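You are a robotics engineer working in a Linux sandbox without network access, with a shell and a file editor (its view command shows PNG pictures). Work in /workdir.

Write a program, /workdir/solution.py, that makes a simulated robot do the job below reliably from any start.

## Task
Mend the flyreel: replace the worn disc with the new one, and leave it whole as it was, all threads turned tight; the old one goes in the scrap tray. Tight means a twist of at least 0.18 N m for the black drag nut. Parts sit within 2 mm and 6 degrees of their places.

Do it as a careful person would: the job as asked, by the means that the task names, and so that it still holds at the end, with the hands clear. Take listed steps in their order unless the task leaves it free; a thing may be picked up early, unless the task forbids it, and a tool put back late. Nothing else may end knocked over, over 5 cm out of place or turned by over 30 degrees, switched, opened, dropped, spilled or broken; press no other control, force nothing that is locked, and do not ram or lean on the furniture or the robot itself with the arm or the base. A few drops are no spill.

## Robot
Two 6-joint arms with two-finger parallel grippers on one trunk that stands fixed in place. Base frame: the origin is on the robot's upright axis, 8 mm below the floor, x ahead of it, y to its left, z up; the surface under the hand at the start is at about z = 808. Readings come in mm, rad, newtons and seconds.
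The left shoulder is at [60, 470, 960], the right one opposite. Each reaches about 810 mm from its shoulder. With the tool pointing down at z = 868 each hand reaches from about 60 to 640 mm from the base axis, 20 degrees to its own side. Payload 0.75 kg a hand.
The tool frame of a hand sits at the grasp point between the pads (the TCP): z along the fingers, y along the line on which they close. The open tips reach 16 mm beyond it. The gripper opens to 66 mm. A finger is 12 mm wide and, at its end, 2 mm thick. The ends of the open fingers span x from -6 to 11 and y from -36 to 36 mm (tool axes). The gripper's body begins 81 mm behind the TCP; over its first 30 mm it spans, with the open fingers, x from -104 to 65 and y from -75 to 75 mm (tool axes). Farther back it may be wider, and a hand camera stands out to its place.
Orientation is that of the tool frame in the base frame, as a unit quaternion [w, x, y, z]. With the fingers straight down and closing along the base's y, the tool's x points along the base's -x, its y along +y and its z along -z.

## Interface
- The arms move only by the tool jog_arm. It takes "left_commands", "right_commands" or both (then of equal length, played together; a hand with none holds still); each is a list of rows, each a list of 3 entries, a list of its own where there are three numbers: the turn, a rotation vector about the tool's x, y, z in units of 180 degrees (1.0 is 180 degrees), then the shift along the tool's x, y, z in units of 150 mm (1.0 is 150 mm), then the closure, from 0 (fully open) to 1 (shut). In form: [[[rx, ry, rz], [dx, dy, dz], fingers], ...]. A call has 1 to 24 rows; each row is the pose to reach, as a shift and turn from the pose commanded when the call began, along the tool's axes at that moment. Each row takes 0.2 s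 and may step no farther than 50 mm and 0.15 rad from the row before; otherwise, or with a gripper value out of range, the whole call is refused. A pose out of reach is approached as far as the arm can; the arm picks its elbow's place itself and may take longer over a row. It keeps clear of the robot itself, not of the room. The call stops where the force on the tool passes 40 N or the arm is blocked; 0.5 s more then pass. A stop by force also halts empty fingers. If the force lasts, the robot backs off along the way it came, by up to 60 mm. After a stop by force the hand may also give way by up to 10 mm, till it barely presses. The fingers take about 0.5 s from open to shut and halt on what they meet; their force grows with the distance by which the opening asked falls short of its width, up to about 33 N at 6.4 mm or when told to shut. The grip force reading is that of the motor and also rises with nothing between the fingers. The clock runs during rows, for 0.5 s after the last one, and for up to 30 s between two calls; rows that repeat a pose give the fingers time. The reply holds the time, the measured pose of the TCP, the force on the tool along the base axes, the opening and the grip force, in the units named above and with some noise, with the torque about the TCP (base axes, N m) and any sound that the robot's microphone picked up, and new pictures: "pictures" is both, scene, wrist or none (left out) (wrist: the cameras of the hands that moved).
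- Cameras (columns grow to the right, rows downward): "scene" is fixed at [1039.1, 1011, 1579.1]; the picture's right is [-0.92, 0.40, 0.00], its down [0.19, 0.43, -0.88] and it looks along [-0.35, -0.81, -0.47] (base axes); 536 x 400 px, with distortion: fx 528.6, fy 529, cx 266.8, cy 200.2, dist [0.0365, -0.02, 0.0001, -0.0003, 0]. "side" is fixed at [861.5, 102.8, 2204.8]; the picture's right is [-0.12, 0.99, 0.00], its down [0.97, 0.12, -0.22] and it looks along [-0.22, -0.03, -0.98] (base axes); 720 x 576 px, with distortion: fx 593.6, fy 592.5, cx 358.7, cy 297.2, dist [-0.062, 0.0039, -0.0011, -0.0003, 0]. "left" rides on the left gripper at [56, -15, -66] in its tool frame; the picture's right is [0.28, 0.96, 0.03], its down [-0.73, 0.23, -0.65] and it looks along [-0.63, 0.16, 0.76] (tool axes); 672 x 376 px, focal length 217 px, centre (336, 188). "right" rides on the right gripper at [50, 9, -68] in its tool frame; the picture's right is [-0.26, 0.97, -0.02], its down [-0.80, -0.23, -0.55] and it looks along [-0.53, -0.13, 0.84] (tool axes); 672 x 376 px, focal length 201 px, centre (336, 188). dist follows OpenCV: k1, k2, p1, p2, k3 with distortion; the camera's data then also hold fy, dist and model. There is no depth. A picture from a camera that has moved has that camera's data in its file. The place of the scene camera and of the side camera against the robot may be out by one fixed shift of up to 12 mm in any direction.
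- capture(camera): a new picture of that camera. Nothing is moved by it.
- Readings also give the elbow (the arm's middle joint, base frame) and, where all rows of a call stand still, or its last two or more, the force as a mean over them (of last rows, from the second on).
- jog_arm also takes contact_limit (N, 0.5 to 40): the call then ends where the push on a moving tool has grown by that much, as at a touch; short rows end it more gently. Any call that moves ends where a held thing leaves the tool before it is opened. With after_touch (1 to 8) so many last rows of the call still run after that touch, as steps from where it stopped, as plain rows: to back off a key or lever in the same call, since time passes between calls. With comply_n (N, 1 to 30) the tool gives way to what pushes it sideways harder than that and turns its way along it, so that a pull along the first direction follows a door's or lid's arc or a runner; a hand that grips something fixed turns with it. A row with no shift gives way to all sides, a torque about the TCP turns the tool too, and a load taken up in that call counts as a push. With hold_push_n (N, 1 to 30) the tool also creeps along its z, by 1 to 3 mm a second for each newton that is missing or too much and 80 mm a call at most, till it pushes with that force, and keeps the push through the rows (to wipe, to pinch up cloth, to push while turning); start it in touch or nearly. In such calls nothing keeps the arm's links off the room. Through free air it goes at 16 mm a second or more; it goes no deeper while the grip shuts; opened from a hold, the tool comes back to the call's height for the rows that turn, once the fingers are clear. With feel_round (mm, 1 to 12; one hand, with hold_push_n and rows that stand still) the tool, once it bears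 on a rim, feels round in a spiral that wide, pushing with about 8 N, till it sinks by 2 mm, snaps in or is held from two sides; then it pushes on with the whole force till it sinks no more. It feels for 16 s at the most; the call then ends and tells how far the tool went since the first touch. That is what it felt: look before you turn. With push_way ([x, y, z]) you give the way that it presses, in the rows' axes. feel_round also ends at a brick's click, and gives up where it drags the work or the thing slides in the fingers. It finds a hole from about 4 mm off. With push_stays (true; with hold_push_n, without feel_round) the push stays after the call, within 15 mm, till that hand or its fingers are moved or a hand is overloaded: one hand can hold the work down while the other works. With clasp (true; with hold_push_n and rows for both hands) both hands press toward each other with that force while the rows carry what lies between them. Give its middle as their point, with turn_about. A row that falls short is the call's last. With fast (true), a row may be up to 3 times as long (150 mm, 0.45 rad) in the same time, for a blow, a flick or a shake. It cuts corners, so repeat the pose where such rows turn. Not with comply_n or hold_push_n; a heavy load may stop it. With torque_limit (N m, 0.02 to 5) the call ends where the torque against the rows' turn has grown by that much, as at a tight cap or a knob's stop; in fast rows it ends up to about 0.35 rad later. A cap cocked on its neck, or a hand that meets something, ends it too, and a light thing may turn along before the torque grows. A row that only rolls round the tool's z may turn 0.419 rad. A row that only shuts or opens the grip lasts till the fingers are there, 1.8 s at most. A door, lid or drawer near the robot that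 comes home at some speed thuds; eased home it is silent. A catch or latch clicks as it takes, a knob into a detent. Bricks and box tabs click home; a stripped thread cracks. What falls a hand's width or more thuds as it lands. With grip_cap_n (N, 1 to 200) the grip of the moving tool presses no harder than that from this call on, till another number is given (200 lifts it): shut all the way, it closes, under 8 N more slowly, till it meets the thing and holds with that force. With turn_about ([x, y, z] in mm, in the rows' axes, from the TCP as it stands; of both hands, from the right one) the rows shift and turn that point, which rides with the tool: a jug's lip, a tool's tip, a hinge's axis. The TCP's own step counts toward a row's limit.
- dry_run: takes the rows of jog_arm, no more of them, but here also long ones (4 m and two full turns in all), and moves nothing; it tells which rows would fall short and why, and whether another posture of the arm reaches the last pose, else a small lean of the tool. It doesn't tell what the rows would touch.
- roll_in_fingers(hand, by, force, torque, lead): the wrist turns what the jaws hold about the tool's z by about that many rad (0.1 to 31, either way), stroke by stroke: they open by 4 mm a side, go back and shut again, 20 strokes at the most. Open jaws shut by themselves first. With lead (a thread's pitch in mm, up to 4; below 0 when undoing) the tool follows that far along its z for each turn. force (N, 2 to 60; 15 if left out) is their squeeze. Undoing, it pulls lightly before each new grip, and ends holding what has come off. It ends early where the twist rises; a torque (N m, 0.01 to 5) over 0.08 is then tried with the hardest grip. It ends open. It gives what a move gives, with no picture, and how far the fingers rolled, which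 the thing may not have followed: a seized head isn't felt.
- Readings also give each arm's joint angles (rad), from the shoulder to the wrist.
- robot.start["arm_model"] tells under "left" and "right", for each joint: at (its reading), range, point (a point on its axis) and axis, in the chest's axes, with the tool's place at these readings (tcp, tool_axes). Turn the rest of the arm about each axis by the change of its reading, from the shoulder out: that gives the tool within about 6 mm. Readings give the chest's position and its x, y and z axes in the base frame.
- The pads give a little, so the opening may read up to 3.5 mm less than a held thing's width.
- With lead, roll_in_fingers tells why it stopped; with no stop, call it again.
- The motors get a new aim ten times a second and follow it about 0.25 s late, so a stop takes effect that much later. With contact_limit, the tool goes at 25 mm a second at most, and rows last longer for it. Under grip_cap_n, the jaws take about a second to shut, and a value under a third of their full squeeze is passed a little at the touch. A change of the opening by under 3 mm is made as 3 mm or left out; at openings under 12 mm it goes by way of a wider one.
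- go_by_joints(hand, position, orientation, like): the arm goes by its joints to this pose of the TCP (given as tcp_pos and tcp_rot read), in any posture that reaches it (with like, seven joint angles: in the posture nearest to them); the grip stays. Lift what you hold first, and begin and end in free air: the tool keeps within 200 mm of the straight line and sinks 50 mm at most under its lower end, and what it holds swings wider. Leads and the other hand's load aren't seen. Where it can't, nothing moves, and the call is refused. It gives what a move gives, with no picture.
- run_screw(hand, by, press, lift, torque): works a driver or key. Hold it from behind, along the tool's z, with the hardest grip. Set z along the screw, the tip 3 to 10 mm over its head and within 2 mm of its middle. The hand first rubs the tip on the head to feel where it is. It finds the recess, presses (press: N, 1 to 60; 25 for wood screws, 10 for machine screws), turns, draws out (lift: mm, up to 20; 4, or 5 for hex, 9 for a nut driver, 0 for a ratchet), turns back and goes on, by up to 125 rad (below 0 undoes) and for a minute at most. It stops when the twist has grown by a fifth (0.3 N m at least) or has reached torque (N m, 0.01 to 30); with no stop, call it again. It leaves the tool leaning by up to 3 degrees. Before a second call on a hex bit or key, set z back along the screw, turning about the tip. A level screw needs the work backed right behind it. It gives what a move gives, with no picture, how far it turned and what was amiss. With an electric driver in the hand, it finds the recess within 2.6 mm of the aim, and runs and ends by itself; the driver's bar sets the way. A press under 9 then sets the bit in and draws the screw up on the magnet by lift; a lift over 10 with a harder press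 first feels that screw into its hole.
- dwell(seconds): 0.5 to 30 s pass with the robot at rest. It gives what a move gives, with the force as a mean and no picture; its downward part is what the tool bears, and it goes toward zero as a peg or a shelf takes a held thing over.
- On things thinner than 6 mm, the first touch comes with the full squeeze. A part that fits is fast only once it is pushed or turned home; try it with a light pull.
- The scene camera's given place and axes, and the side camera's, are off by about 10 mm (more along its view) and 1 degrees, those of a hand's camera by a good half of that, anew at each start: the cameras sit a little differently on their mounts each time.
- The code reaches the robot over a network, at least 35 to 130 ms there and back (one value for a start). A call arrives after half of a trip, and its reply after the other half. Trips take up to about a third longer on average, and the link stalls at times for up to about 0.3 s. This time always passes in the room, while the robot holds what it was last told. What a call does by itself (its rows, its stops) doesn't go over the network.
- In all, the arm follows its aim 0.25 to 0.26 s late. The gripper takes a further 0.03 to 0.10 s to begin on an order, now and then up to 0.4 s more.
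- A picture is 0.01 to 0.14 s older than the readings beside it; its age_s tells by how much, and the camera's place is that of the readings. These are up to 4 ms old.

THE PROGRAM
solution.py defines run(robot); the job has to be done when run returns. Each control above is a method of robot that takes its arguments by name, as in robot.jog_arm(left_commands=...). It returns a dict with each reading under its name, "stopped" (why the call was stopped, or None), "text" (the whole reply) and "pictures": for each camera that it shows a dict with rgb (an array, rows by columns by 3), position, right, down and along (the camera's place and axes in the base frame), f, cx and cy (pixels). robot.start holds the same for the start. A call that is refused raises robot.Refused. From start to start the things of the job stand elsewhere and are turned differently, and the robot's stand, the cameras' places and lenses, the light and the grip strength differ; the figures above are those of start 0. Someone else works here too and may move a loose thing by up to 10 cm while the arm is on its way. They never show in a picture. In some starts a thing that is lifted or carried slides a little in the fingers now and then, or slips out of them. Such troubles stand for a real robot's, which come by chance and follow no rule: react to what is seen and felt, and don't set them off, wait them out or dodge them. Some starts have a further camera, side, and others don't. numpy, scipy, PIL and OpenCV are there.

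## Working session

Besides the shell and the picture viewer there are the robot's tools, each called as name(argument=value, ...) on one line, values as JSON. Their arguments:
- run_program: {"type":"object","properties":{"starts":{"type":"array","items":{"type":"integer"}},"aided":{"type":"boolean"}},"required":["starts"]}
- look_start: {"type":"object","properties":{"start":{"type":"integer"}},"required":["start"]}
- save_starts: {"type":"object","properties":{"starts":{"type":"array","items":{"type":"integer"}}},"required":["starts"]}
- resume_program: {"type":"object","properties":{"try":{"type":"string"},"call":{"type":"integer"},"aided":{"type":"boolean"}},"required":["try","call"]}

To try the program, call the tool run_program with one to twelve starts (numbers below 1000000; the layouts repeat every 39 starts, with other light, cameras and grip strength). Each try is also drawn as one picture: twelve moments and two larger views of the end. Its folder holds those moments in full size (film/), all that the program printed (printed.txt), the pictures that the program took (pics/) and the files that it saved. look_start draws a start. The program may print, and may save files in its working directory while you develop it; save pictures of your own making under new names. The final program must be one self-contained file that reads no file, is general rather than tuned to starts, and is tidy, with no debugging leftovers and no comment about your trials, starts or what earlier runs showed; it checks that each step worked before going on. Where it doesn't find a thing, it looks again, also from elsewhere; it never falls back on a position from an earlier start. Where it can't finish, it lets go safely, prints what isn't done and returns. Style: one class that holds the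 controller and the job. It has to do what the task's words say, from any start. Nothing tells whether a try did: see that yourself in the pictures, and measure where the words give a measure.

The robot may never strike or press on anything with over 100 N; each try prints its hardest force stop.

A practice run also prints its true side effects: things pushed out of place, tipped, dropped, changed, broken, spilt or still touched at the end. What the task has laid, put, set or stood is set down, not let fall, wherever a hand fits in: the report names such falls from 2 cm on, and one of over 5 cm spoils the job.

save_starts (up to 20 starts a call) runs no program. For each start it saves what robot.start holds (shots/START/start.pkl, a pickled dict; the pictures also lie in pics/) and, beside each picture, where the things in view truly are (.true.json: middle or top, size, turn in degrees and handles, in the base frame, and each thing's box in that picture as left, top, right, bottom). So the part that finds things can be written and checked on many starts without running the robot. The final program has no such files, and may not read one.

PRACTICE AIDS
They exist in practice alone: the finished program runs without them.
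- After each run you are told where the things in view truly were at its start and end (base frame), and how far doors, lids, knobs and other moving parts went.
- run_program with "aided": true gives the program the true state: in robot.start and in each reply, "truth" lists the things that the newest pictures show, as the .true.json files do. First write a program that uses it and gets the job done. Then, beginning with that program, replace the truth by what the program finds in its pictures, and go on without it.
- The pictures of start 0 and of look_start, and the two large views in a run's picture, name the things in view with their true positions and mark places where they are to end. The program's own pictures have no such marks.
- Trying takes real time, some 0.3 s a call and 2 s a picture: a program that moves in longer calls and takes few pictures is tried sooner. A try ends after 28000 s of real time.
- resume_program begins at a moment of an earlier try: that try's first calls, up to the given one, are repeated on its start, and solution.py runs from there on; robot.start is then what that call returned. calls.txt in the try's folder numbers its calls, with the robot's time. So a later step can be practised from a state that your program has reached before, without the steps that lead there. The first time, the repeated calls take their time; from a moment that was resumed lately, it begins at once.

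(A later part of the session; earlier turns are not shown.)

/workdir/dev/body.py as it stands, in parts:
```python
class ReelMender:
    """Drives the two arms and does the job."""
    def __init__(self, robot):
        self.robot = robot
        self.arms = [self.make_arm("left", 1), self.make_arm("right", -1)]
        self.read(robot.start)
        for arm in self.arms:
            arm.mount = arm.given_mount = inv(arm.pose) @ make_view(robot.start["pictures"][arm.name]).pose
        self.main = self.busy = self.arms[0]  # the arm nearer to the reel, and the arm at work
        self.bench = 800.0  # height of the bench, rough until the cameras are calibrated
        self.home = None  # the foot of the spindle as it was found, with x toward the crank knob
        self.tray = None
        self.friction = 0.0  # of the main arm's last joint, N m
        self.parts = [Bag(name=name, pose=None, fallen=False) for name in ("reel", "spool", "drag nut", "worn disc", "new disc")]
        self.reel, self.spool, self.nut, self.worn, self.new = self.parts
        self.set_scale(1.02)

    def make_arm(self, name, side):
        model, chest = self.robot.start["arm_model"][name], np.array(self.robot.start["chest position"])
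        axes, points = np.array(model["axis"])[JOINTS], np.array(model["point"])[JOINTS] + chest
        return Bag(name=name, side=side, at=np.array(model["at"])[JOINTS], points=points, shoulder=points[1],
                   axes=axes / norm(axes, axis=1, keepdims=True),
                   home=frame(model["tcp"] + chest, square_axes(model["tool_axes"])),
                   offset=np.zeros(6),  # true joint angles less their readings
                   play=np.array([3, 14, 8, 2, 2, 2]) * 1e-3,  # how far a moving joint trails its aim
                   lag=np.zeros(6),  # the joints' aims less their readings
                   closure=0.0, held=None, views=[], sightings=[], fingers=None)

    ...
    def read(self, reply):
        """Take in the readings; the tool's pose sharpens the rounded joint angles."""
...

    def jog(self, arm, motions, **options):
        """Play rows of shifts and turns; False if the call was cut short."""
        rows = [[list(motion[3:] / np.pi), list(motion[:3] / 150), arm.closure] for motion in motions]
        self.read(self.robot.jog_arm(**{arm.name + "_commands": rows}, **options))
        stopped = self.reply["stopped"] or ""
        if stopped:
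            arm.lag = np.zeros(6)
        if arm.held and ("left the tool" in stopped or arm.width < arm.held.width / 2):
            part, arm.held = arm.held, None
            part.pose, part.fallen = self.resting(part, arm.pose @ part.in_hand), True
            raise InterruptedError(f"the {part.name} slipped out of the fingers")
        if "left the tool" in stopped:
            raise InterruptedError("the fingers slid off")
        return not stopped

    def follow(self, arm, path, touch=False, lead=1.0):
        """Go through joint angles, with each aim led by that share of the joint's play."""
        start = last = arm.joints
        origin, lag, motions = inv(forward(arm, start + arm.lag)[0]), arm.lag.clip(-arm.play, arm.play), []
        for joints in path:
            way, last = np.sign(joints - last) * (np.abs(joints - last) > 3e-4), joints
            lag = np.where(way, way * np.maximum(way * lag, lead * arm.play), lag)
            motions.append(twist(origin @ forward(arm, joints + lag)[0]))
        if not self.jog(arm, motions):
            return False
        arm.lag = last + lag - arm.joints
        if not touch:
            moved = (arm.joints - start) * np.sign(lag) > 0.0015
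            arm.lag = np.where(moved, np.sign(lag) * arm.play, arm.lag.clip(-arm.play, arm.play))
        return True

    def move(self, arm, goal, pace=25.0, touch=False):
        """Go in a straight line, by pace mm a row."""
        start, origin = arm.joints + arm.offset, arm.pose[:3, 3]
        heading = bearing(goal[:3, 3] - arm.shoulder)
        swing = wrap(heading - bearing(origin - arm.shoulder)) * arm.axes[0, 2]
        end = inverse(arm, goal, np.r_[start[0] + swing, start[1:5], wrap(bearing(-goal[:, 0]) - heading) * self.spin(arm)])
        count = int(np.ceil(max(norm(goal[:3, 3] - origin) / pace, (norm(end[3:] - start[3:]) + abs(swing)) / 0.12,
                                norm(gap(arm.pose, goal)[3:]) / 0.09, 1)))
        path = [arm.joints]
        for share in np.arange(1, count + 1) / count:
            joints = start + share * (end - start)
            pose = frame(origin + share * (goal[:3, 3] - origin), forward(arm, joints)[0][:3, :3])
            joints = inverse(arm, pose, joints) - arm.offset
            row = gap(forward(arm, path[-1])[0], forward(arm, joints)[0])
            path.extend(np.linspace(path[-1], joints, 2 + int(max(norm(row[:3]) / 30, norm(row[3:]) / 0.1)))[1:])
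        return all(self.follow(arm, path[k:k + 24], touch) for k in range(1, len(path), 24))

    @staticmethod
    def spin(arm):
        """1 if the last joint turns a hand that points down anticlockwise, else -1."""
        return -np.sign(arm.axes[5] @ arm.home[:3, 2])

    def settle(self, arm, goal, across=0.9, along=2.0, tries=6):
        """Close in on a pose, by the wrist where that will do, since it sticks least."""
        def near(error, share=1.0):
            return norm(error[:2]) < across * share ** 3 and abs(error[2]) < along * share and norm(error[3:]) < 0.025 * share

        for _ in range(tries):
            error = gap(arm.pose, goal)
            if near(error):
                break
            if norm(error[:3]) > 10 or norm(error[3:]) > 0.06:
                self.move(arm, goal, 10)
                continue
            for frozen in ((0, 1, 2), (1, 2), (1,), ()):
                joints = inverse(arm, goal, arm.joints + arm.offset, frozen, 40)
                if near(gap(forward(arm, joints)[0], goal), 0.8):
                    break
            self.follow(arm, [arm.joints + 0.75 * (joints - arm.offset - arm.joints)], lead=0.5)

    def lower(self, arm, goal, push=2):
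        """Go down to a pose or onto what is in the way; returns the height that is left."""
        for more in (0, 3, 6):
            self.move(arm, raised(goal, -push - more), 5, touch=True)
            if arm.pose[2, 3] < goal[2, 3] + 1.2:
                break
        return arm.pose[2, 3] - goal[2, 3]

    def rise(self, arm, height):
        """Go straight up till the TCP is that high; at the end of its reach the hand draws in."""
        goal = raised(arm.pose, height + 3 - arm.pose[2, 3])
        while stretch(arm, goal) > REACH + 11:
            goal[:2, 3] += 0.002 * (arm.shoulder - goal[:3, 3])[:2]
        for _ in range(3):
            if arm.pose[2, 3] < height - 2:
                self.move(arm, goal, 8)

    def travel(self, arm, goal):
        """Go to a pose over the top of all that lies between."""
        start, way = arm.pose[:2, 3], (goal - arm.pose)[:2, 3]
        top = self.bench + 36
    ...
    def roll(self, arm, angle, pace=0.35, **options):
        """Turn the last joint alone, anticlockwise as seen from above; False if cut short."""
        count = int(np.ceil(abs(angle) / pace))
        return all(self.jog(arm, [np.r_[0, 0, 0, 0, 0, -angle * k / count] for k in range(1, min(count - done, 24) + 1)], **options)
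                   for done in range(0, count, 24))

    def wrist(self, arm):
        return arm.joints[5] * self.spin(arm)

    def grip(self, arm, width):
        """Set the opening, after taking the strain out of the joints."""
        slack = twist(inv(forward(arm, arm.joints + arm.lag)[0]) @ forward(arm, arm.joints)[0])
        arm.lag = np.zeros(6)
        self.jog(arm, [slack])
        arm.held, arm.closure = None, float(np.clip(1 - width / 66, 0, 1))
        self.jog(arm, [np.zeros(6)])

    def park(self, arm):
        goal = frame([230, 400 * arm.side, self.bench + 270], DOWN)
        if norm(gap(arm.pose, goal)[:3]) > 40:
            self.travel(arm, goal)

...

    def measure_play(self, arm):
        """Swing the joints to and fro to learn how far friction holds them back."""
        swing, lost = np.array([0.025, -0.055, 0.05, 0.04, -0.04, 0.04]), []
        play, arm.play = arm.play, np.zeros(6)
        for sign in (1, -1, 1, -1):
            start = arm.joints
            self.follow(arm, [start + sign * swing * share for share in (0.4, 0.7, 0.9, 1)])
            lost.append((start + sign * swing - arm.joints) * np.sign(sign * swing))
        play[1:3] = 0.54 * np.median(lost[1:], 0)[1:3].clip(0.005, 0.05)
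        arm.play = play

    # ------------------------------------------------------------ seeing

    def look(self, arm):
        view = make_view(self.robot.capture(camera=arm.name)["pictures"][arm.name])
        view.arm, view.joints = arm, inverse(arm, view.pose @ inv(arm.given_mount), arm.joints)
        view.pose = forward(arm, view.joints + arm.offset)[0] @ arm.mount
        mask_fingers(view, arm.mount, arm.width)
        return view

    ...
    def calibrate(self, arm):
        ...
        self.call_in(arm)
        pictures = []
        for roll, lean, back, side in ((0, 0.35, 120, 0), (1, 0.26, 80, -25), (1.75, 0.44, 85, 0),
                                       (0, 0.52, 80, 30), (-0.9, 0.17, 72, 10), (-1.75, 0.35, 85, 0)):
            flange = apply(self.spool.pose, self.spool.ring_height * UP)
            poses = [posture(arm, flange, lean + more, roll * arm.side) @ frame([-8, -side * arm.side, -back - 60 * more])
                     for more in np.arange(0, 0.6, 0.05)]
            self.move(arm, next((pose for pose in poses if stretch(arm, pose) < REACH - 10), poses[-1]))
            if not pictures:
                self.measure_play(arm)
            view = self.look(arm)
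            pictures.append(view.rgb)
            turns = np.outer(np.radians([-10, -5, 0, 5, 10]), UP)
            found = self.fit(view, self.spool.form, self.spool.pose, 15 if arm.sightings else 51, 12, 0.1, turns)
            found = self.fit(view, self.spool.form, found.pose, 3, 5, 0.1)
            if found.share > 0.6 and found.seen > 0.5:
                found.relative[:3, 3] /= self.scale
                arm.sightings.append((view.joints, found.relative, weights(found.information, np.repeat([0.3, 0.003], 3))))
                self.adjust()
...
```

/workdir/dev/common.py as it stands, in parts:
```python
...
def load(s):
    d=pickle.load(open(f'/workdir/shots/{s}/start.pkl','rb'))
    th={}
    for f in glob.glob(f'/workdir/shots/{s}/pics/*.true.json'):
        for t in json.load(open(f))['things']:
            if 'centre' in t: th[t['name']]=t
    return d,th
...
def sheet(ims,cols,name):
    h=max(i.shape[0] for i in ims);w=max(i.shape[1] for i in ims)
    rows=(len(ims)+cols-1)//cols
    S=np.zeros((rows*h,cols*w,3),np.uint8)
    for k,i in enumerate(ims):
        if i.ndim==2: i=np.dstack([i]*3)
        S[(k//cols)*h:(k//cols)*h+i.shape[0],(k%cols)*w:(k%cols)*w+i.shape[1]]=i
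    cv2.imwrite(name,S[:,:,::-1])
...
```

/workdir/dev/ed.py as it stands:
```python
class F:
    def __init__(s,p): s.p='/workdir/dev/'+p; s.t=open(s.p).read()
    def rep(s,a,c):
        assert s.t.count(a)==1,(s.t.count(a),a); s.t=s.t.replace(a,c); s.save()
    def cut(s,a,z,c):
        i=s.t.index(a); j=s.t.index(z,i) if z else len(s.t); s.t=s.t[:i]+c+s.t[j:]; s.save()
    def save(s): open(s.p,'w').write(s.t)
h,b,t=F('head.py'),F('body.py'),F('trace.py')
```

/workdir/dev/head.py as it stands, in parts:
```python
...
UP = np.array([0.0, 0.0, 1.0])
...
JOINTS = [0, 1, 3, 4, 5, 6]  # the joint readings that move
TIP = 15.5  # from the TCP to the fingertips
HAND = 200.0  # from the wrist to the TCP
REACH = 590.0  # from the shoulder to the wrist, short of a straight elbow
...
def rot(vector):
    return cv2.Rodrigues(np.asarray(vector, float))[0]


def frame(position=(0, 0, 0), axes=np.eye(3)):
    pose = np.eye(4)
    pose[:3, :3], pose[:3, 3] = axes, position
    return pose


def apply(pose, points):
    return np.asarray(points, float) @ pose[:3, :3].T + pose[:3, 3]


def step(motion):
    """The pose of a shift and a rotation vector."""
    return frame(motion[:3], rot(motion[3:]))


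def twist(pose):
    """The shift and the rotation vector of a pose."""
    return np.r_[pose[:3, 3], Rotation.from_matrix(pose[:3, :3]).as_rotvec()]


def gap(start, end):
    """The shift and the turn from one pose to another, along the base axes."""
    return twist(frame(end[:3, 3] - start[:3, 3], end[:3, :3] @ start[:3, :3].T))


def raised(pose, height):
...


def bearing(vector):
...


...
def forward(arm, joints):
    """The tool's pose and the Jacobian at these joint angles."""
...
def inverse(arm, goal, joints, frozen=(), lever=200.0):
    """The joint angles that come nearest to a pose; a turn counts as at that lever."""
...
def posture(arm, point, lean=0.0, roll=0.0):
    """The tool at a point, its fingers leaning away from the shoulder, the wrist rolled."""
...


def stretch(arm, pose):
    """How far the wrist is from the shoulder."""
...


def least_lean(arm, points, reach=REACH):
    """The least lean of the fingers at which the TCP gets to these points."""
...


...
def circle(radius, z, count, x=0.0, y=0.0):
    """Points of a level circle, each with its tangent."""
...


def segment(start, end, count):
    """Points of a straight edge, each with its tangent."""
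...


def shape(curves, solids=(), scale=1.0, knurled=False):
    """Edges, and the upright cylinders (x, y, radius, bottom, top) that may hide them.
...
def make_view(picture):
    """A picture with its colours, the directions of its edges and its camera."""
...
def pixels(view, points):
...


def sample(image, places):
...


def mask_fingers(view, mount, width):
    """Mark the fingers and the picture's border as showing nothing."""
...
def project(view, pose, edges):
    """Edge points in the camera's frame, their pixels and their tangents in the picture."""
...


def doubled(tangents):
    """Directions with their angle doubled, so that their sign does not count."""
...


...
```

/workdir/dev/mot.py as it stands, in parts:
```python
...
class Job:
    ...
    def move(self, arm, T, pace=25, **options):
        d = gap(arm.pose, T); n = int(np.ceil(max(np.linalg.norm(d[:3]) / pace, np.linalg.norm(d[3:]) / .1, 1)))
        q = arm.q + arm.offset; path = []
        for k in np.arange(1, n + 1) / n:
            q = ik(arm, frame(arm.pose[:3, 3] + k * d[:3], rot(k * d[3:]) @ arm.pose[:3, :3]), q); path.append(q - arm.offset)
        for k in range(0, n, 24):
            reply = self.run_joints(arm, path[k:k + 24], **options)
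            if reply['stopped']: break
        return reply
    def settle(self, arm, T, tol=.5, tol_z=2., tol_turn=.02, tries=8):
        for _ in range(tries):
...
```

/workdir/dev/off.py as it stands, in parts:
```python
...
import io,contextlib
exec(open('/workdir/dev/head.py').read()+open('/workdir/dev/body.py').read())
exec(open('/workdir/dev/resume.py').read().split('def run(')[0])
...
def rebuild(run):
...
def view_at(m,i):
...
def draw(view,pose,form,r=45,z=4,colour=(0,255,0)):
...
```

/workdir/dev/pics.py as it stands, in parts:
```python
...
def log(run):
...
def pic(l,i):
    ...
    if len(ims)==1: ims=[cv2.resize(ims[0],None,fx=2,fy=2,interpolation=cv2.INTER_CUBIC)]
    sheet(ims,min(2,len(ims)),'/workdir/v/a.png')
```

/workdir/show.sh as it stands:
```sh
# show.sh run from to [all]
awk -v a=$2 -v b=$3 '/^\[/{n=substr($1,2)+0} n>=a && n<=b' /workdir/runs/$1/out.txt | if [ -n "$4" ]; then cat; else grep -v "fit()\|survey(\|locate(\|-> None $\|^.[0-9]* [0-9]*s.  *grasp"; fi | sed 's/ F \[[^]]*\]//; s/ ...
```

```bash
cd /workdir/dev; cp body.py /tmp/body_old.py; python - <<'E'
from ed import *
h.rep('''TIP = 15.5''','''PLAY = np.array([3, 15, 8, 2, 2, 2]) * 1e-3  # how far friction holds a moving joint behind its aim
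SAG = np.array([0, 10, -1, 0, 0, 0]) * 1e-3  # how far the arm's weight pulls each joint off its command
TIP = 15.5''')
b.cut('''                   play=np.array([3, 14''','''                   lag=np.zeros''','')
b.rep('''        for arm in self.arms:
            arm.mount = arm.given_mount''','''        for arm in self.arms:
            arm.command = arm.pose
            arm.mount = arm.given_mount''')
b.rep('''        stopped = self.reply["stopped"] or ""
        if stopped:
            arm.lag = np.zeros(6)
''','''        stopped, arm.command = self.reply["stopped"] or "", arm.command @ step(motions[-1])
        if stopped:
            arm.lag, arm.command = np.zeros(6), forward(arm, arm.joints)[0]
''')
b.cut('''    def follow(''','''    def move(''','''    @staticmethod
    def aim_of(arm):
        """The joint angles that are commanded now; the command's height corrects the shoulder's lag."""
        for _ in range(2):
            pose, jacobian = forward(arm, arm.joints + arm.lag - SAG)
            arm.lag[1] += (arm.command - pose)[2, 3] / jacobian[2, 1]
        return arm.joints + arm.lag - SAG

    def steer(self, arm, path):
        """Give the joints one aim after another; False if cut short."""
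        rows = [self.aim_of(arm)]
        for joints in path:
            row = gap(forward(arm, rows[-1])[0], forward(arm, joints - SAG)[0])
            rows.extend(np.linspace(rows[-1], joints - SAG, 2 + int(max(norm(row[:3]) / 45, norm(row[3:]) / 0.135)))[1:])
        for k in range(0, len(rows) - 1, 24):
            origin = inv(forward(arm, rows[k])[0])
            if not self.jog(arm, [twist(origin @ forward(arm, joints)[0]) for joints in rows[k + 1:k + 25]]):
                return False
        arm.lag = path[-1] - arm.joints
        return True

    def follow(self, arm, path, touch=False, lead=1.0):
        """Go through joint angles, with each aim led by that share of the joint's play."""
        start = last = arm.joints
        lag, aims = (self.aim_of(arm) + SAG - start).clip(-PLAY * [1, 1.5, 1, 1, 1, 1], PLAY), []
        for joints in path:
            way, last = np.sign(joints - last) * (np.abs(joints - last) > 3e-4), joints
            lag = np.where(way, way * np.maximum(way * lag, lead * PLAY), lag)
            aims.append(joints + lag)
        done = self.steer(arm, aims)
        if done and not touch:
            moved = (arm.joints - start) * np.sign(lag) > 0.0015
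            arm.lag = np.where(moved, np.sign(lag) * PLAY, arm.lag.clip(-PLAY, PLAY))
        return done

''')
b.cut('''        path = [arm.joints]
''','''    @staticmethod
    def spin''','''        path = []
        for share in np.arange(1, count + 1) / count:
            joints = start + share * (end - start)
            pose = frame(origin + share * (goal[:3, 3] - origin), forward(arm, joints)[0][:3, :3])
            path.append(inverse(arm, pose, joints) - arm.offset)
        return self.follow(arm, path, touch)

''')
b.cut('''    def measure_play(''','''    # ------------------------------------------------------------ seeing''','')
b.rep('''            if not pictures:
                self.measure_play(arm)
''','')
E
cat > fake.py <<'E'
import sys,pickle
HEAD=open('/workdir/dev/head.py').read()
exec(HEAD+open(sys.argv[1] if len(sys.argv)>1 else '/workdir/dev/body.py').read())
START=pickle.load(open('/workdir/shots/0/start.pkl','rb'))
np.set_printoptions(suppress=True,precision=1,linewidth=200)
class Fake:
    Refused=KeyError
    def __init__(s,seed):
        s.start=START; s.r=np.random.default_rng(seed); s.a=ReelMender(s).arms[0]; s.q=s.a.joints.copy(); s.aim=s.q.copy(); s.C=s.a.pose@step(s.r.normal(0,1,6)*[.1,.1,.1,.001,.001,.001]); s.w=np.zeros(3); s.n=0
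        s.p=np.array([2.5,15,8,2,2,2])*1e-3*s.r.uniform(.85,1.15,6); s.floor=None
    def jog_arm(s,left_commands,**k):
        s.n+=1; last=np.zeros(6)
        for row in left_commands:
            mo=np.r_[np.array(row[1])*150,np.array(row[0])*np.pi]
            for u in (.5,1):
                s.w=.75*s.w+.66*.8*s.r.normal(size=3)
                s.aim=inverse(s.a,frame(s.w)@s.C@step(last+u*(mo-last)),s.aim); c=s.aim+np.array([0,10,-1,0,0,0])*1e-3
                s.q=s.q.clip(c-s.p,c+s.p)
            last=mo
        s.C=s.C@step(mo); P=forward(s.a,s.q)[0]
        return dict(START,stopped=None,**{'left_joint angles':np.insert(s.q,2,0),'left_tcp_pos':P[:3,3],'left_tcp_rot':np.roll(Rotation.from_matrix(P[:3,:3]).as_quat(),1)})
if __name__=='__main__':
  for y in (60,5,-10):
    R=[]
    for seed in range(25):
        f=Fake(seed); m=ReelMender(f); a=m.arms[0]
        p=np.array([425.,y+20,880]); goal=posture(a,p,least_lean(a,p,REACH+8))
        for k in range(3):
            m.move(a,raised(goal,20)); m.move(a,goal,6); e0=gap(a.pose,goal); n=f.n
            m.settle(a,goal,1.2,2); e1=gap(a.pose,goal); n=f.n-n
            m.grip(a,0); e2=gap(a.pose,goal)
            m.roll(a,2.8); m.roll(a,-2.8); e3=gap(a.pose,goal); n2=f.n
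            m.settle(a,goal,1.2,2); e4=gap(a.pose,goal)
            R.append([v for e in (e0,e1,e2,e3,e4) for v in (norm(e[:2]),-e[2])]+[n,f.n-n2])
    R=np.array(R); print('q3 %.2f'%a.joints[2],'mean',R.mean(0),'\n   p95',np.percentile(np.abs(R),95,0))
E
python fake.py /tmp/body_old.py; python fake.py
```

```text
q3 1.06 mean [ 1.5  0.2  0.7 -0.3  0.7 -0.2  1.1 -0.1  0.7 -0.1  1.5  0.9] 
   p95 [2.8 3.8 1.1 1.8 1.3 2.  2.4 4.1 1.2 1.7 4.  3. ]
q3 0.69 mean [ 1.6 -1.4  0.7 -0.4  1.  -0.2  1.4  0.6  0.6  0.1  1.6  1.3] 
   p95 [2.9 6.7 1.1 1.9 2.2 5.7 3.4 6.2 1.1 1.9 4.  4. ]
q3 0.56 mean [ 1.4  0.5  0.7  0.2  1.1  0.5  1.5 -0.6  0.7 -0.2  1.7  1.8] 
   p95 [2.9 6.1 1.1 2.  2.2 8.3 3.  8.8 1.1 2.  6.  5. ]
q3 1.07 mean [ 1.4 -0.5  0.7 -0.4  0.8 -0.3  1.2 -0.1  0.7  0.1  1.5  0.9] 
   p95 [2.8 2.6 1.2 1.7 1.5 2.1 2.7 3.5 1.1 1.8 4.3 3. ]
q3 0.68 mean [ 1.4 -1.2  0.8 -0.2  1.  -0.4  1.3  0.1  0.6  0.1  1.4  1.3] 
   p95 [2.6 5.  1.1 1.8 2.2 4.8 2.9 6.1 1.1 1.8 5.  4. ]
q3 0.57 mean [ 1.3  1.   0.7 -0.3  1.1  0.5  1.5  1.1  0.6  0.2  1.9  1.9] 
   p95 [2.7 5.3 1.3 2.7 2.2 6.6 3.2 6.8 1.1 2.  6.  6. ]
```

```bash
cd /workdir/dev; cp body.py /tmp/body_b.py; python - <<'E'
from ed import *
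h.rep('''SAG = np.array([0, 10, -1, 0, 0, 0]) * 1e-3  # how far the arm's weight pulls each joint off its command
''','')
b.rep('''lag=np.zeros(6),  # the joints' aims less their readings''','''sag=np.array([0, 0.01, 0, 0, 0, 0]),  # where the joints would rest without friction, less their command''')
b.rep("arm.command = arm.pose\n","arm.command = arm.joints\n")
b.rep('''        stopped, arm.command = self.reply["stopped"] or "", arm.command @ step(motions[-1])
        if stopped:
            arm.lag, arm.command = np.zeros(6), forward(arm, arm.joints)[0]
''','''        stopped = self.reply["stopped"] or ""
        arm.command = arm.joints if stopped else command
''')
b.rep('''    def jog(self, arm, motions, **options):
        """Play rows of shifts and turns; False if the call was cut short."""''','''    def jog(self, arm, motions, command, **options):
        """Play rows of shifts and turns that end at these commanded joint angles; False if cut short."""''')
b.cut('''    @staticmethod
    def aim_of(''','''    def move(''','''    def steer(self, arm, aims):
        """Give the joints one aim after another; False if cut short."""
        rows = [arm.command]
        for joints in aims - arm.sag:
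            row = gap(forward(arm, rows[-1])[0], forward(arm, joints)[0])
            rows.extend(np.linspace(rows[-1], joints, 2 + int(max(norm(row[:3]) / 45, norm(row[3:]) / 0.135)))[1:])
        for k in range(0, len(rows) - 1, 24):
            origin, batch = inv(forward(arm, rows[k])[0]), rows[k + 1:k + 25]
            if not self.jog(arm, [twist(origin @ forward(arm, joints)[0]) for joints in batch], batch[-1]):
                return False
        return True

    def follow(self, arm, path, touch=False, lead=1.0):
        """Go through joint angles, with each aim led by that share of the joint's play."""
        start = last = arm.joints
        lag, aims = (arm.command + arm.sag - start).clip(-KEEP * PLAY, KEEP * PLAY), []
        for joints in path:
            lag = np.where(np.abs(joints - last) > 3e-4, np.sign(joints - last) * lead * PLAY, lag)
            last = joints
            aims.append(joints + lag)
        done = self.steer(arm, aims)
        if done and not touch:
            moved = (arm.joints - start) * np.sign(lag) > 0.003
            arm.sag += GAIN * moved * (arm.joints + np.sign(lag) * PLAY - aims[-1]).clip(-0.02, 0.02)
        return done

''')
b.cut('''        count = int(np.ceil(abs(angle) / pace))
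''','''    def wrist(''','''        motions = np.linspace(0, np.r_[0, 0, 0, 0, 0, -angle], 2 + int(abs(angle) / pace))[1:]
        return self.jog(arm, motions, arm.command - motions[-1] * self.spin(arm), **options)

''')
b.cut('''        slack = twist(''','''    def park(''','''        self.steer(arm, [arm.joints])
        arm.held, arm.closure = None, float(np.clip(1 - width / 66, 0, 1))
        self.jog(arm, [np.zeros(6)], arm.command)

''')
b.rep("arm.joints + 0.75 * (joints - arm.offset - arm.joints)], lead=0.5)","arm.joints + SHARE * (joints - arm.offset - arm.joints)], lead=LEAD)")
E
sed -i 's/^START=/exec(sys.argv[2] if len(sys.argv)>2 else "")\nSTART=/; s/for y in (60,5,-10)/for y in (30,-10)/' fake.py
for p in "KEEP,GAIN,SHARE,LEAD=1,.12,.75,.5" "KEEP,GAIN,SHARE,LEAD=0,.12,1,.8" "KEEP,GAIN,SHARE,LEAD=0,.05,1,.8" "KEEP,GAIN,SHARE,LEAD=0,.05,1,.6"; do echo $p; python fake.py body.py "$p"; done; python - <<'E'
import sys; sys.argv=['x','body.py']
exec(open('/workdir/dev/fake.py').read().split("if __name__")[0])
a=ReelMender(Fake(0)).arms[1]; np.set_printoptions(precision=4)
print(twist(inv(forward(a,a.joints)[0])@forward(a,a.joints+np.r_[0,0,0,0,0,3])[0]),ReelMender.spin(a))
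E
```

```text
KEEP,GAIN,SHARE,LEAD=1,.12,.75,.5
q3 0.89 mean [ 1.1 -0.6  0.8 -0.5  1.  -0.4  1.2 -0.4  0.8 -0.1  1.3  1.8] 
   p95 [1.9 2.6 1.2 2.  2.  4.2 2.3 3.9 1.3 2.  6.  6. ]
q3 0.53 mean [ 1.1  1.7  0.8  0.2  1.1 -0.1  1.3 -0.5  0.8  0.4  2.   3. ] 
   p95 [2.  7.  1.2 2.6 2.3 6.7 2.5 8.1 1.7 6.  6.  6. ]
KEEP,GAIN,SHARE,LEAD=0,.12,1,.8
q3 0.88 mean [ 0.9 -0.7  0.6 -0.3  0.9 -0.3  1.1  0.1  0.7 -0.1  0.7  1.1] 
   p95 [1.8 2.9 1.1 1.9 1.6 4.1 2.2 3.9 1.2 1.9 2.3 4. ]
q3 0.58 mean [ 0.9  1.8  0.6  0.1  1.2  0.4  1.3  0.1  0.7 -0.   1.5  2. ] 
   p95 [2.  6.3 1.1 2.1 2.6 7.6 2.8 7.2 1.1 3.5 5.3 6. ]
KEEP,GAIN,SHARE,LEAD=0,.05,1,.8
q3 0.88 mean [ 1.  -0.7  0.7 -0.2  0.9 -0.1  1.1  0.2  0.7 -0.   0.7  1. ] 
   p95 [1.8 2.9 1.2 1.8 1.7 3.6 2.2 4.  1.1 1.8 2.3 3.3]
q3 0.54 mean [ 0.9  2.   0.7  0.1  1.3  0.2  1.3  0.   0.7 -0.1  1.5  2.2] 
   p95 [2.2 6.5 1.2 2.8 3.  8.8 2.9 8.1 1.2 3.7 6.  6. ]
KEEP,GAIN,SHARE,LEAD=0,.05,1,.6
q3 0.89 mean [ 0.9 -0.7  0.7 -0.3  0.9 -0.1  1.1  0.1  0.7  0.1  0.7  1.2] 
   p95 [1.8 2.7 1.1 1.9 1.7 3.3 2.3 4.  1.  1.7 3.3 4. ]
q3 0.54 mean [1.  2.  0.7 0.2 1.3 0.1 1.3 0.4 0.7 0.1 1.7 1.9] 
   p95 [2.2 6.5 1.3 4.3 3.3 9.3 2.8 6.9 1.2 2.9 6.  6. ]
[ 0.1549 -0.0337 -0.0001  0.0023  0.0001  3.    ] -1.0
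```

```bash
cd /workdir/dev; python - <<'E'
import sys,json,glob; sys.argv=['x','body.py']
exec(open('/workdir/dev/fake.py').read().split("if __name__")[0])
m=ReelMender(Fake(0)); a=m.arms[0]
print([ (q,round(stretch(a,forward(a,np.r_[.9,.9,q,0,1.5,0])[0]),1)) for q in (0,.1,.2,.3,.4,.5,.6,.7,.8,.9,1,1.1)], START['arm_model']['left']['range'])
o=[]
for s in range(39):
    T=[x for f in glob.glob('/workdir/shots/%d/pics/*.true.json'%s) for x in json.load(open(f)) if 'nut' in x['name']]
    p=np.array(T[0]['centre'])+[0,0,12+5]; a=min(m.arms,key=lambda a:norm(a.shoulder-p))
    o.append((round(stretch(a,posture(a,p))),s))
print(sorted(o)[::-1])
E
```

```text
[(0, np.float64(602.9)), (0.1, np.float64(605.1)), (0.2, np.float64(605.8)), (0.3, np.float64(605.0)), (0.4, np.float64(602.7)), (0.5, np.float64(598.8)), (0.6, np.float64(593.5)), (0.7, np.float64(586.7)), (0.8, np.float64(578.4)), (0.9, np.float64(568.7)), (1, np.float64(557.6)), (1.1, np.float64(545.0))] [[-3.05433, 3.05433], [-1.81514, 1.22173], [0.0, 0.0], [0.03491, 3.10669], [-3.05433, 3.05433], [-1.8326, 2.19911], [-3.05433, 3.05433]]Traceback (most recent call last):
  File "<stdin>", line 7, in <module>
TypeError: string indices must be integers, not 'str'
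```

```bash
cd /workdir/dev; python - <<'E'
import sys,json,glob; sys.argv=['x','body.py']
exec(open('/workdir/dev/fake.py').read().split("if __name__")[0])
m=ReelMender(Fake(0))
o=[]
for s in range(39):
    T=[x for f in glob.glob('/workdir/shots/%d/pics/*.true.json'%s) for x in json.load(open(f))['things'] if 'nut' in x['name']]
    p=np.array(T[0]['centre'])+[0,0,12+5]; a=min(m.arms,key=lambda a:norm(a.shoulder-p))
    o.append('%d:%d'%(stretch(a,posture(a,p)),s))
print(*sorted(o)[::-1])
E
```

```text
601:24 601:14 596:38 595:11 593:33 593:30 588:37 588:34 588:27 587:31 587:23 586:35 583:18 581:12 581:0 579:4 575:2 572:7 569:13 568:26 567:36 567:10 565:19 559:15 557:5 554:32 548:9 547:17 545:21 542:29 542:25 541:1 536:3 533:8 520:6 517:20 511:28 510:22 501:16
```

```bash
cd /workdir; sh show.sh 030_start14 60 200 | grep -v gauge_nut | cut -c1-120 | head -34; cat > /tmp/a.py <<'E'
import sys,re; sys.path.insert(0,'/workdir/dev')
from off import *
run='030_start14'; l=log(run); T=open('/workdir/runs/%s/out.txt'%run).read(); ims=[]
for i in map(int,re.findall(r'\[(\d+)\] +sight_reel',T)[:15]):
    im=pic(l,i)['rgb'][:300,180:500].copy(); cv2.putText(im,str(i),(5,20),0,0.7,(255,255,0),2); ims.append(cv2.resize(im,None,fx=.8,fy=.8))
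sheet(ims,5,'/workdir/v/a.png')
E
python /tmp/a.py
```

```text
[61] sight_reel(.) -> None [0.2 0.5 0.4] tcp 923.0 tilt 0.2
0.02 0.04 0.03 -0.01 -0.00 0.03 [75] sight_reel(.) -> None [0.2 0.3 0.4] tcp 878.9 tilt 0.6
[84] grip_nut(-2.85) -> 47.80 at [425.5 -8.9 884.8] w 24.6 lean [0.6 0.8]
0.03 0.06 [86] loosen() -> True 
[91] sight_reel(.) -> None [1.1 0.2 0.3] tcp 890.1 tilt 0.6
[97] grip_nut(-2.85) -> 48.47 at [425.2 -8.8 880.6] w 24.2 lean [0.7 0.9]
0.00 0.02 [99] loosen() -> True 
[104] sight_reel(.) -> None [ 0.8 -0.9 0.5] tcp 880.2 tilt 0.3
[109] grip_nut(-2.85) -> 49.35 at [425.3 -10. 883.4] w 24.6 lean [0.6 0.7]
[114] sight_reel(.) -> None [ 0.3 -1.2 0.3] tcp 886.8 tilt 0.3
[117] grip_nut(-2.85) -> 50.36 at [425.9 -9.5 886.7] w 24.9 lean [1. 1.]
[122] sight_reel(.) -> None [2.6 0.5 0.3] tcp 882.5 tilt 0.3
[126] grip_nut(-2.85) -> 50.85 at [425.3 -8.9 882.9] w 24.4 lean [0.7 1. ]
[132] sight_reel(.) -> None [-0.2 0.8 6.8] tcp 889.5 tilt 0.8
[133] lower(right, [423.6 -10.2 883.9]) -> -0.77 at [423.8 -10.7 883.1] w 24.2
[133] comes_off(882.91) -> False at [423.8 -10.7 883.1] w 24.2
[137] sight_reel(.) -> None [-0. -0.7 0.5] tcp 888.6 tilt 0.4
[140] grip_nut(-2.85) -> 51.52 at [426. -8.5 888.8] w 24.6 lean [1.1 1.3]
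0.01 0.06 0.02 0.05 [145] is_caught() -> False 
[151] sight_reel(.) -> None [-1.1 -2.9 5.7] tcp 893.8 tilt 0.7
[152] lower(right, [424.7 -9.5 889.8]) -> 0.81 at [425.4 -11.6 890.6] w 24.6
[152] comes_off(888.78) -> False at [425.4 -11.6 890.6] w 24.6
[156] sight_reel(.) -> None [-2.4 -4.4 2.3] tcp 895.3 tilt 2.1
[160] grip_nut(-2.85) -> 52.13 at [425.5 -9.4 893. ] w 24.6 lean [0.7 1.2]
0.01 0.07 0.01 0.01 [165] is_caught() -> False 
[171] sight_reel(.) -> None [1. 1.2 6.2] tcp 896.6 tilt 0.7
[174] lower(right, [427.7 -7.3 894. ]) -> -3.48 at [427. -7.9 890.5] w 24.6
[174] comes_off(893.00) -> False at [427. -7.9 890.5] w 24.6
[178] sight_reel(.) -> None [-0.1 -1. 0.6] tcp 894.2 tilt 0.3
[183] grip_nut(-2.85) -> 53.10 at [426.1 -9.7 892.2] w 24.9 lean [0.9 1.4]
0.01 -0.01 0.02 -0.01 [188] is_caught() -> False 
[192] sight_reel(.) -> None [ 1. -0.3 0.9] tcp 896.2 tilt 0.3
[197] sight_reel(.) -> None [ 1.5 -0.2 0.9] tcp 904.0 tilt 0.2
[197] comes_off(892.16) -> True at [426.1 -8.8 904. ] w 24.9
```

View /workdir/v/a.png

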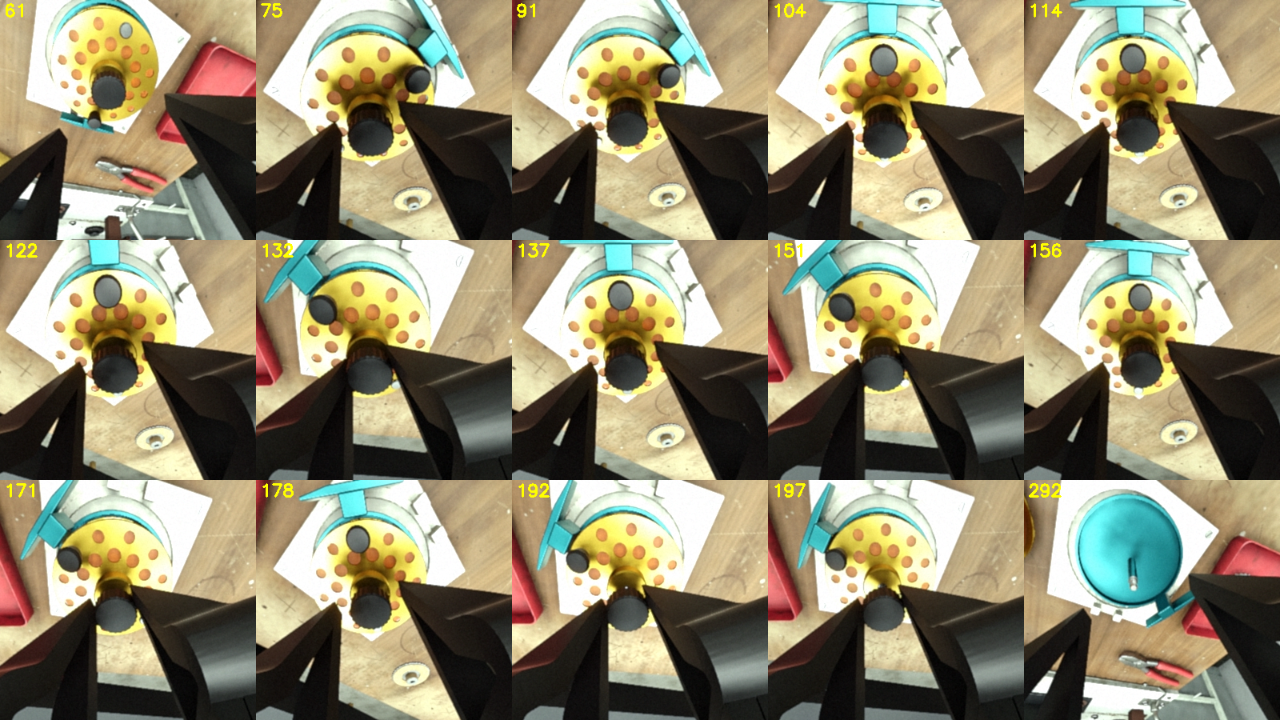

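```bash
cd /workdir; cp dev/body.py /tmp/body_c.py; cp /tmp/body_old.py dev/body_030.py; sed -i "s#open('/workdir/dev/body.py').read())#open('/workdir/dev/'+__import__('os').environ.get('BODY','body.py')).read())#" dev/off.py; cat > dev/mkviews.py <<'E'
# store calibrated views of all logged fits of a batch: /tmp/views_<run>.pkl
import sys,re; sys.path.insert(0,'/workdir/dev')
from off import *
for d in sorted(glob.glob('/workdir/runs/%s*'%sys.argv[1])):
    run=d.split('/')[-1]; m=rebuild(run); F=pickle.load(open(d+'/fits.pkl','rb')); out=[]
    for n,name,args,pose,share,caller in F:
        if n<55 or m.log[n][0]!='capture' or m.log[n][1]['camera']=='side': continue
        v=view_at(m,n)
        out.append(dict(run=run,n=n,name=name,args=args,pose=pose,share=share,caller=caller,png=list(m.log[n][2]['pictures'].values())[0],cam=v.pose,mount=v.arm.mount,width=v.arm.width,scale=m.scale,home=m.home))
    pickle.dump(out,open('/workdir/v/views_%s.pkl'%run,'wb'))
E
BODY=body_030.py python dev/mkviews.py 030; cat >> dev/off.py <<'E'
def cases(pattern=''): return [c for f in sorted(glob.glob('/workdir/v/views_%s*.pkl'%pattern)) for c in pickle.load(open(f,'rb'))]
def view_of(c):
    v=make_view(dict(c['png'],rgb=cv2.imdecode(c['png']['rgb'],1))); v.pose=c['cam']; mask_fingers(v,c['mount'],c['width']); return v
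def rectify(v,pose,z,xs,ys,k=4):
    g=np.stack(np.meshgrid(np.arange(*xs,1/k),np.arange(*ys,1/k),[z]),-1)[:,:,0]
    return sample(v.rgb,pixels(v,apply(inv(v.pose)@pose,g)))
E
cat > /tmp/a.py <<'E'
import sys,re; sys.path.insert(0,'/workdir/dev')
from off import *
from scipy.optimize import minimize
C=[c for c in cases() if c['name']=='reel']; print(len(C))
D=[]
for c in C:
    T=open('/workdir/runs/%s/out.txt'%c['run']).read(); T=T[:T.index('[%d]'%c['n'])]
    yaw=np.radians(int(re.findall(r'frame \S+ y(\S+)',T)[-1])+180)
    v=view_of(c); P=c['pose']@frame(axes=rot((yaw-bearing(c['pose'][:,0]))*UP)); D.append((v,P,c['scale']))
def box(x0,x1,y,z0,z1): return np.array([[x,s*y,z] for x in (x0,x1) for s in (-1,1) for z in (z0,z1)],float)
def loss(p,show=None):
    e=0
    for v,P,s in D:
        M=np.zeros((376,672),np.uint8); R=inv(v.pose)@P
        px=lambda q:cv2.convexHull((pixels(v,apply(R,q*s))*16).round().astype(np.int32))
        for q in (box(p[0],p[1],p[2],p[3],p[4]),box(p[5],p[0],p[6],p[7],p[8]),circle(49.1,11,60)[:,:3]): cv2.fillConvexPoly(M,px(q),255,cv2.LINE_AA,4)
        if not hasattr(v,'teal'):
            v.teal=np.clip(-v.lab[...,1]/np.maximum(v.lab[...,0]+16,20)*4,0,1); v.roi=np.zeros_like(M); cv2.fillConvexPoly(v.roi,px(box(45,75,45,0,35)),1,8,4)
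        e+=(np.abs(M/255-v.teal)*v.roi*v.clear).sum()
    return e
r=minimize(loss,[60,64,30,10,24,47,7,4,24],method='Powell',options=dict(xtol=.02,maxiter=3)); print(r.x,r.fun)
E
BODY=body_030.py python /tmp/a.py
```

```text
28
[67.58 63.76 30.91 12.38 24.21 10.62  7.07 13.14 25.39] 11671.701527889767
```

```bash
cd /workdir; sed -i '/^r=minimize/d' /tmp/a.py; cat >> /tmp/a.py <<'E'
def foot(p,s):
    x0,x1,y,z,w,zz=p; A=np.array
    return shape([segment(A([x,k*9,z]),A([x,k*y,z]),12) for x in (x0,x1) for k in (-1,1)]+[segment(A([x0,k*y,z]),A([x1,k*y,z]),2) for k in (-1,1)]+[segment(A([51,k*w,zz]),A([61,k*w,zz]),6) for k in (-1,1)],(),s)
for v,P,s in D: v.g=cv2.GaussianBlur(v.grain,(0,0),.7)
def loss(p):
    e=0
    for v,P,s in D:
        _,px,t=project(v,inv(v.pose)@P,foot(p,s).edges); e-=(sample(v.g,px[None])[0]*doubled(t)).sum()
    return e/len(D)/64
r=minimize(loss,[60.5,63.8,30.9,24.2,7,27],method='Nelder-Mead',options=dict(maxfev=500,initial_simplex=np.array([60.5,63.8,30.9,24.2,7,27])+np.r_[np.zeros((1,6)),np.eye(6)])); print(r.x,r.fun)
sheet([draw(v,P,foot(r.x,s),50,3,(255,0,0)) for v,P,s in D[::4]][:8],4,'/workdir/v/a.png')
E
BODY=body_030.py python /tmp/a.py
```

```text
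28
[62.73 62.48 31.53 30.08  6.25 22.09] -0.3954260454784442
```

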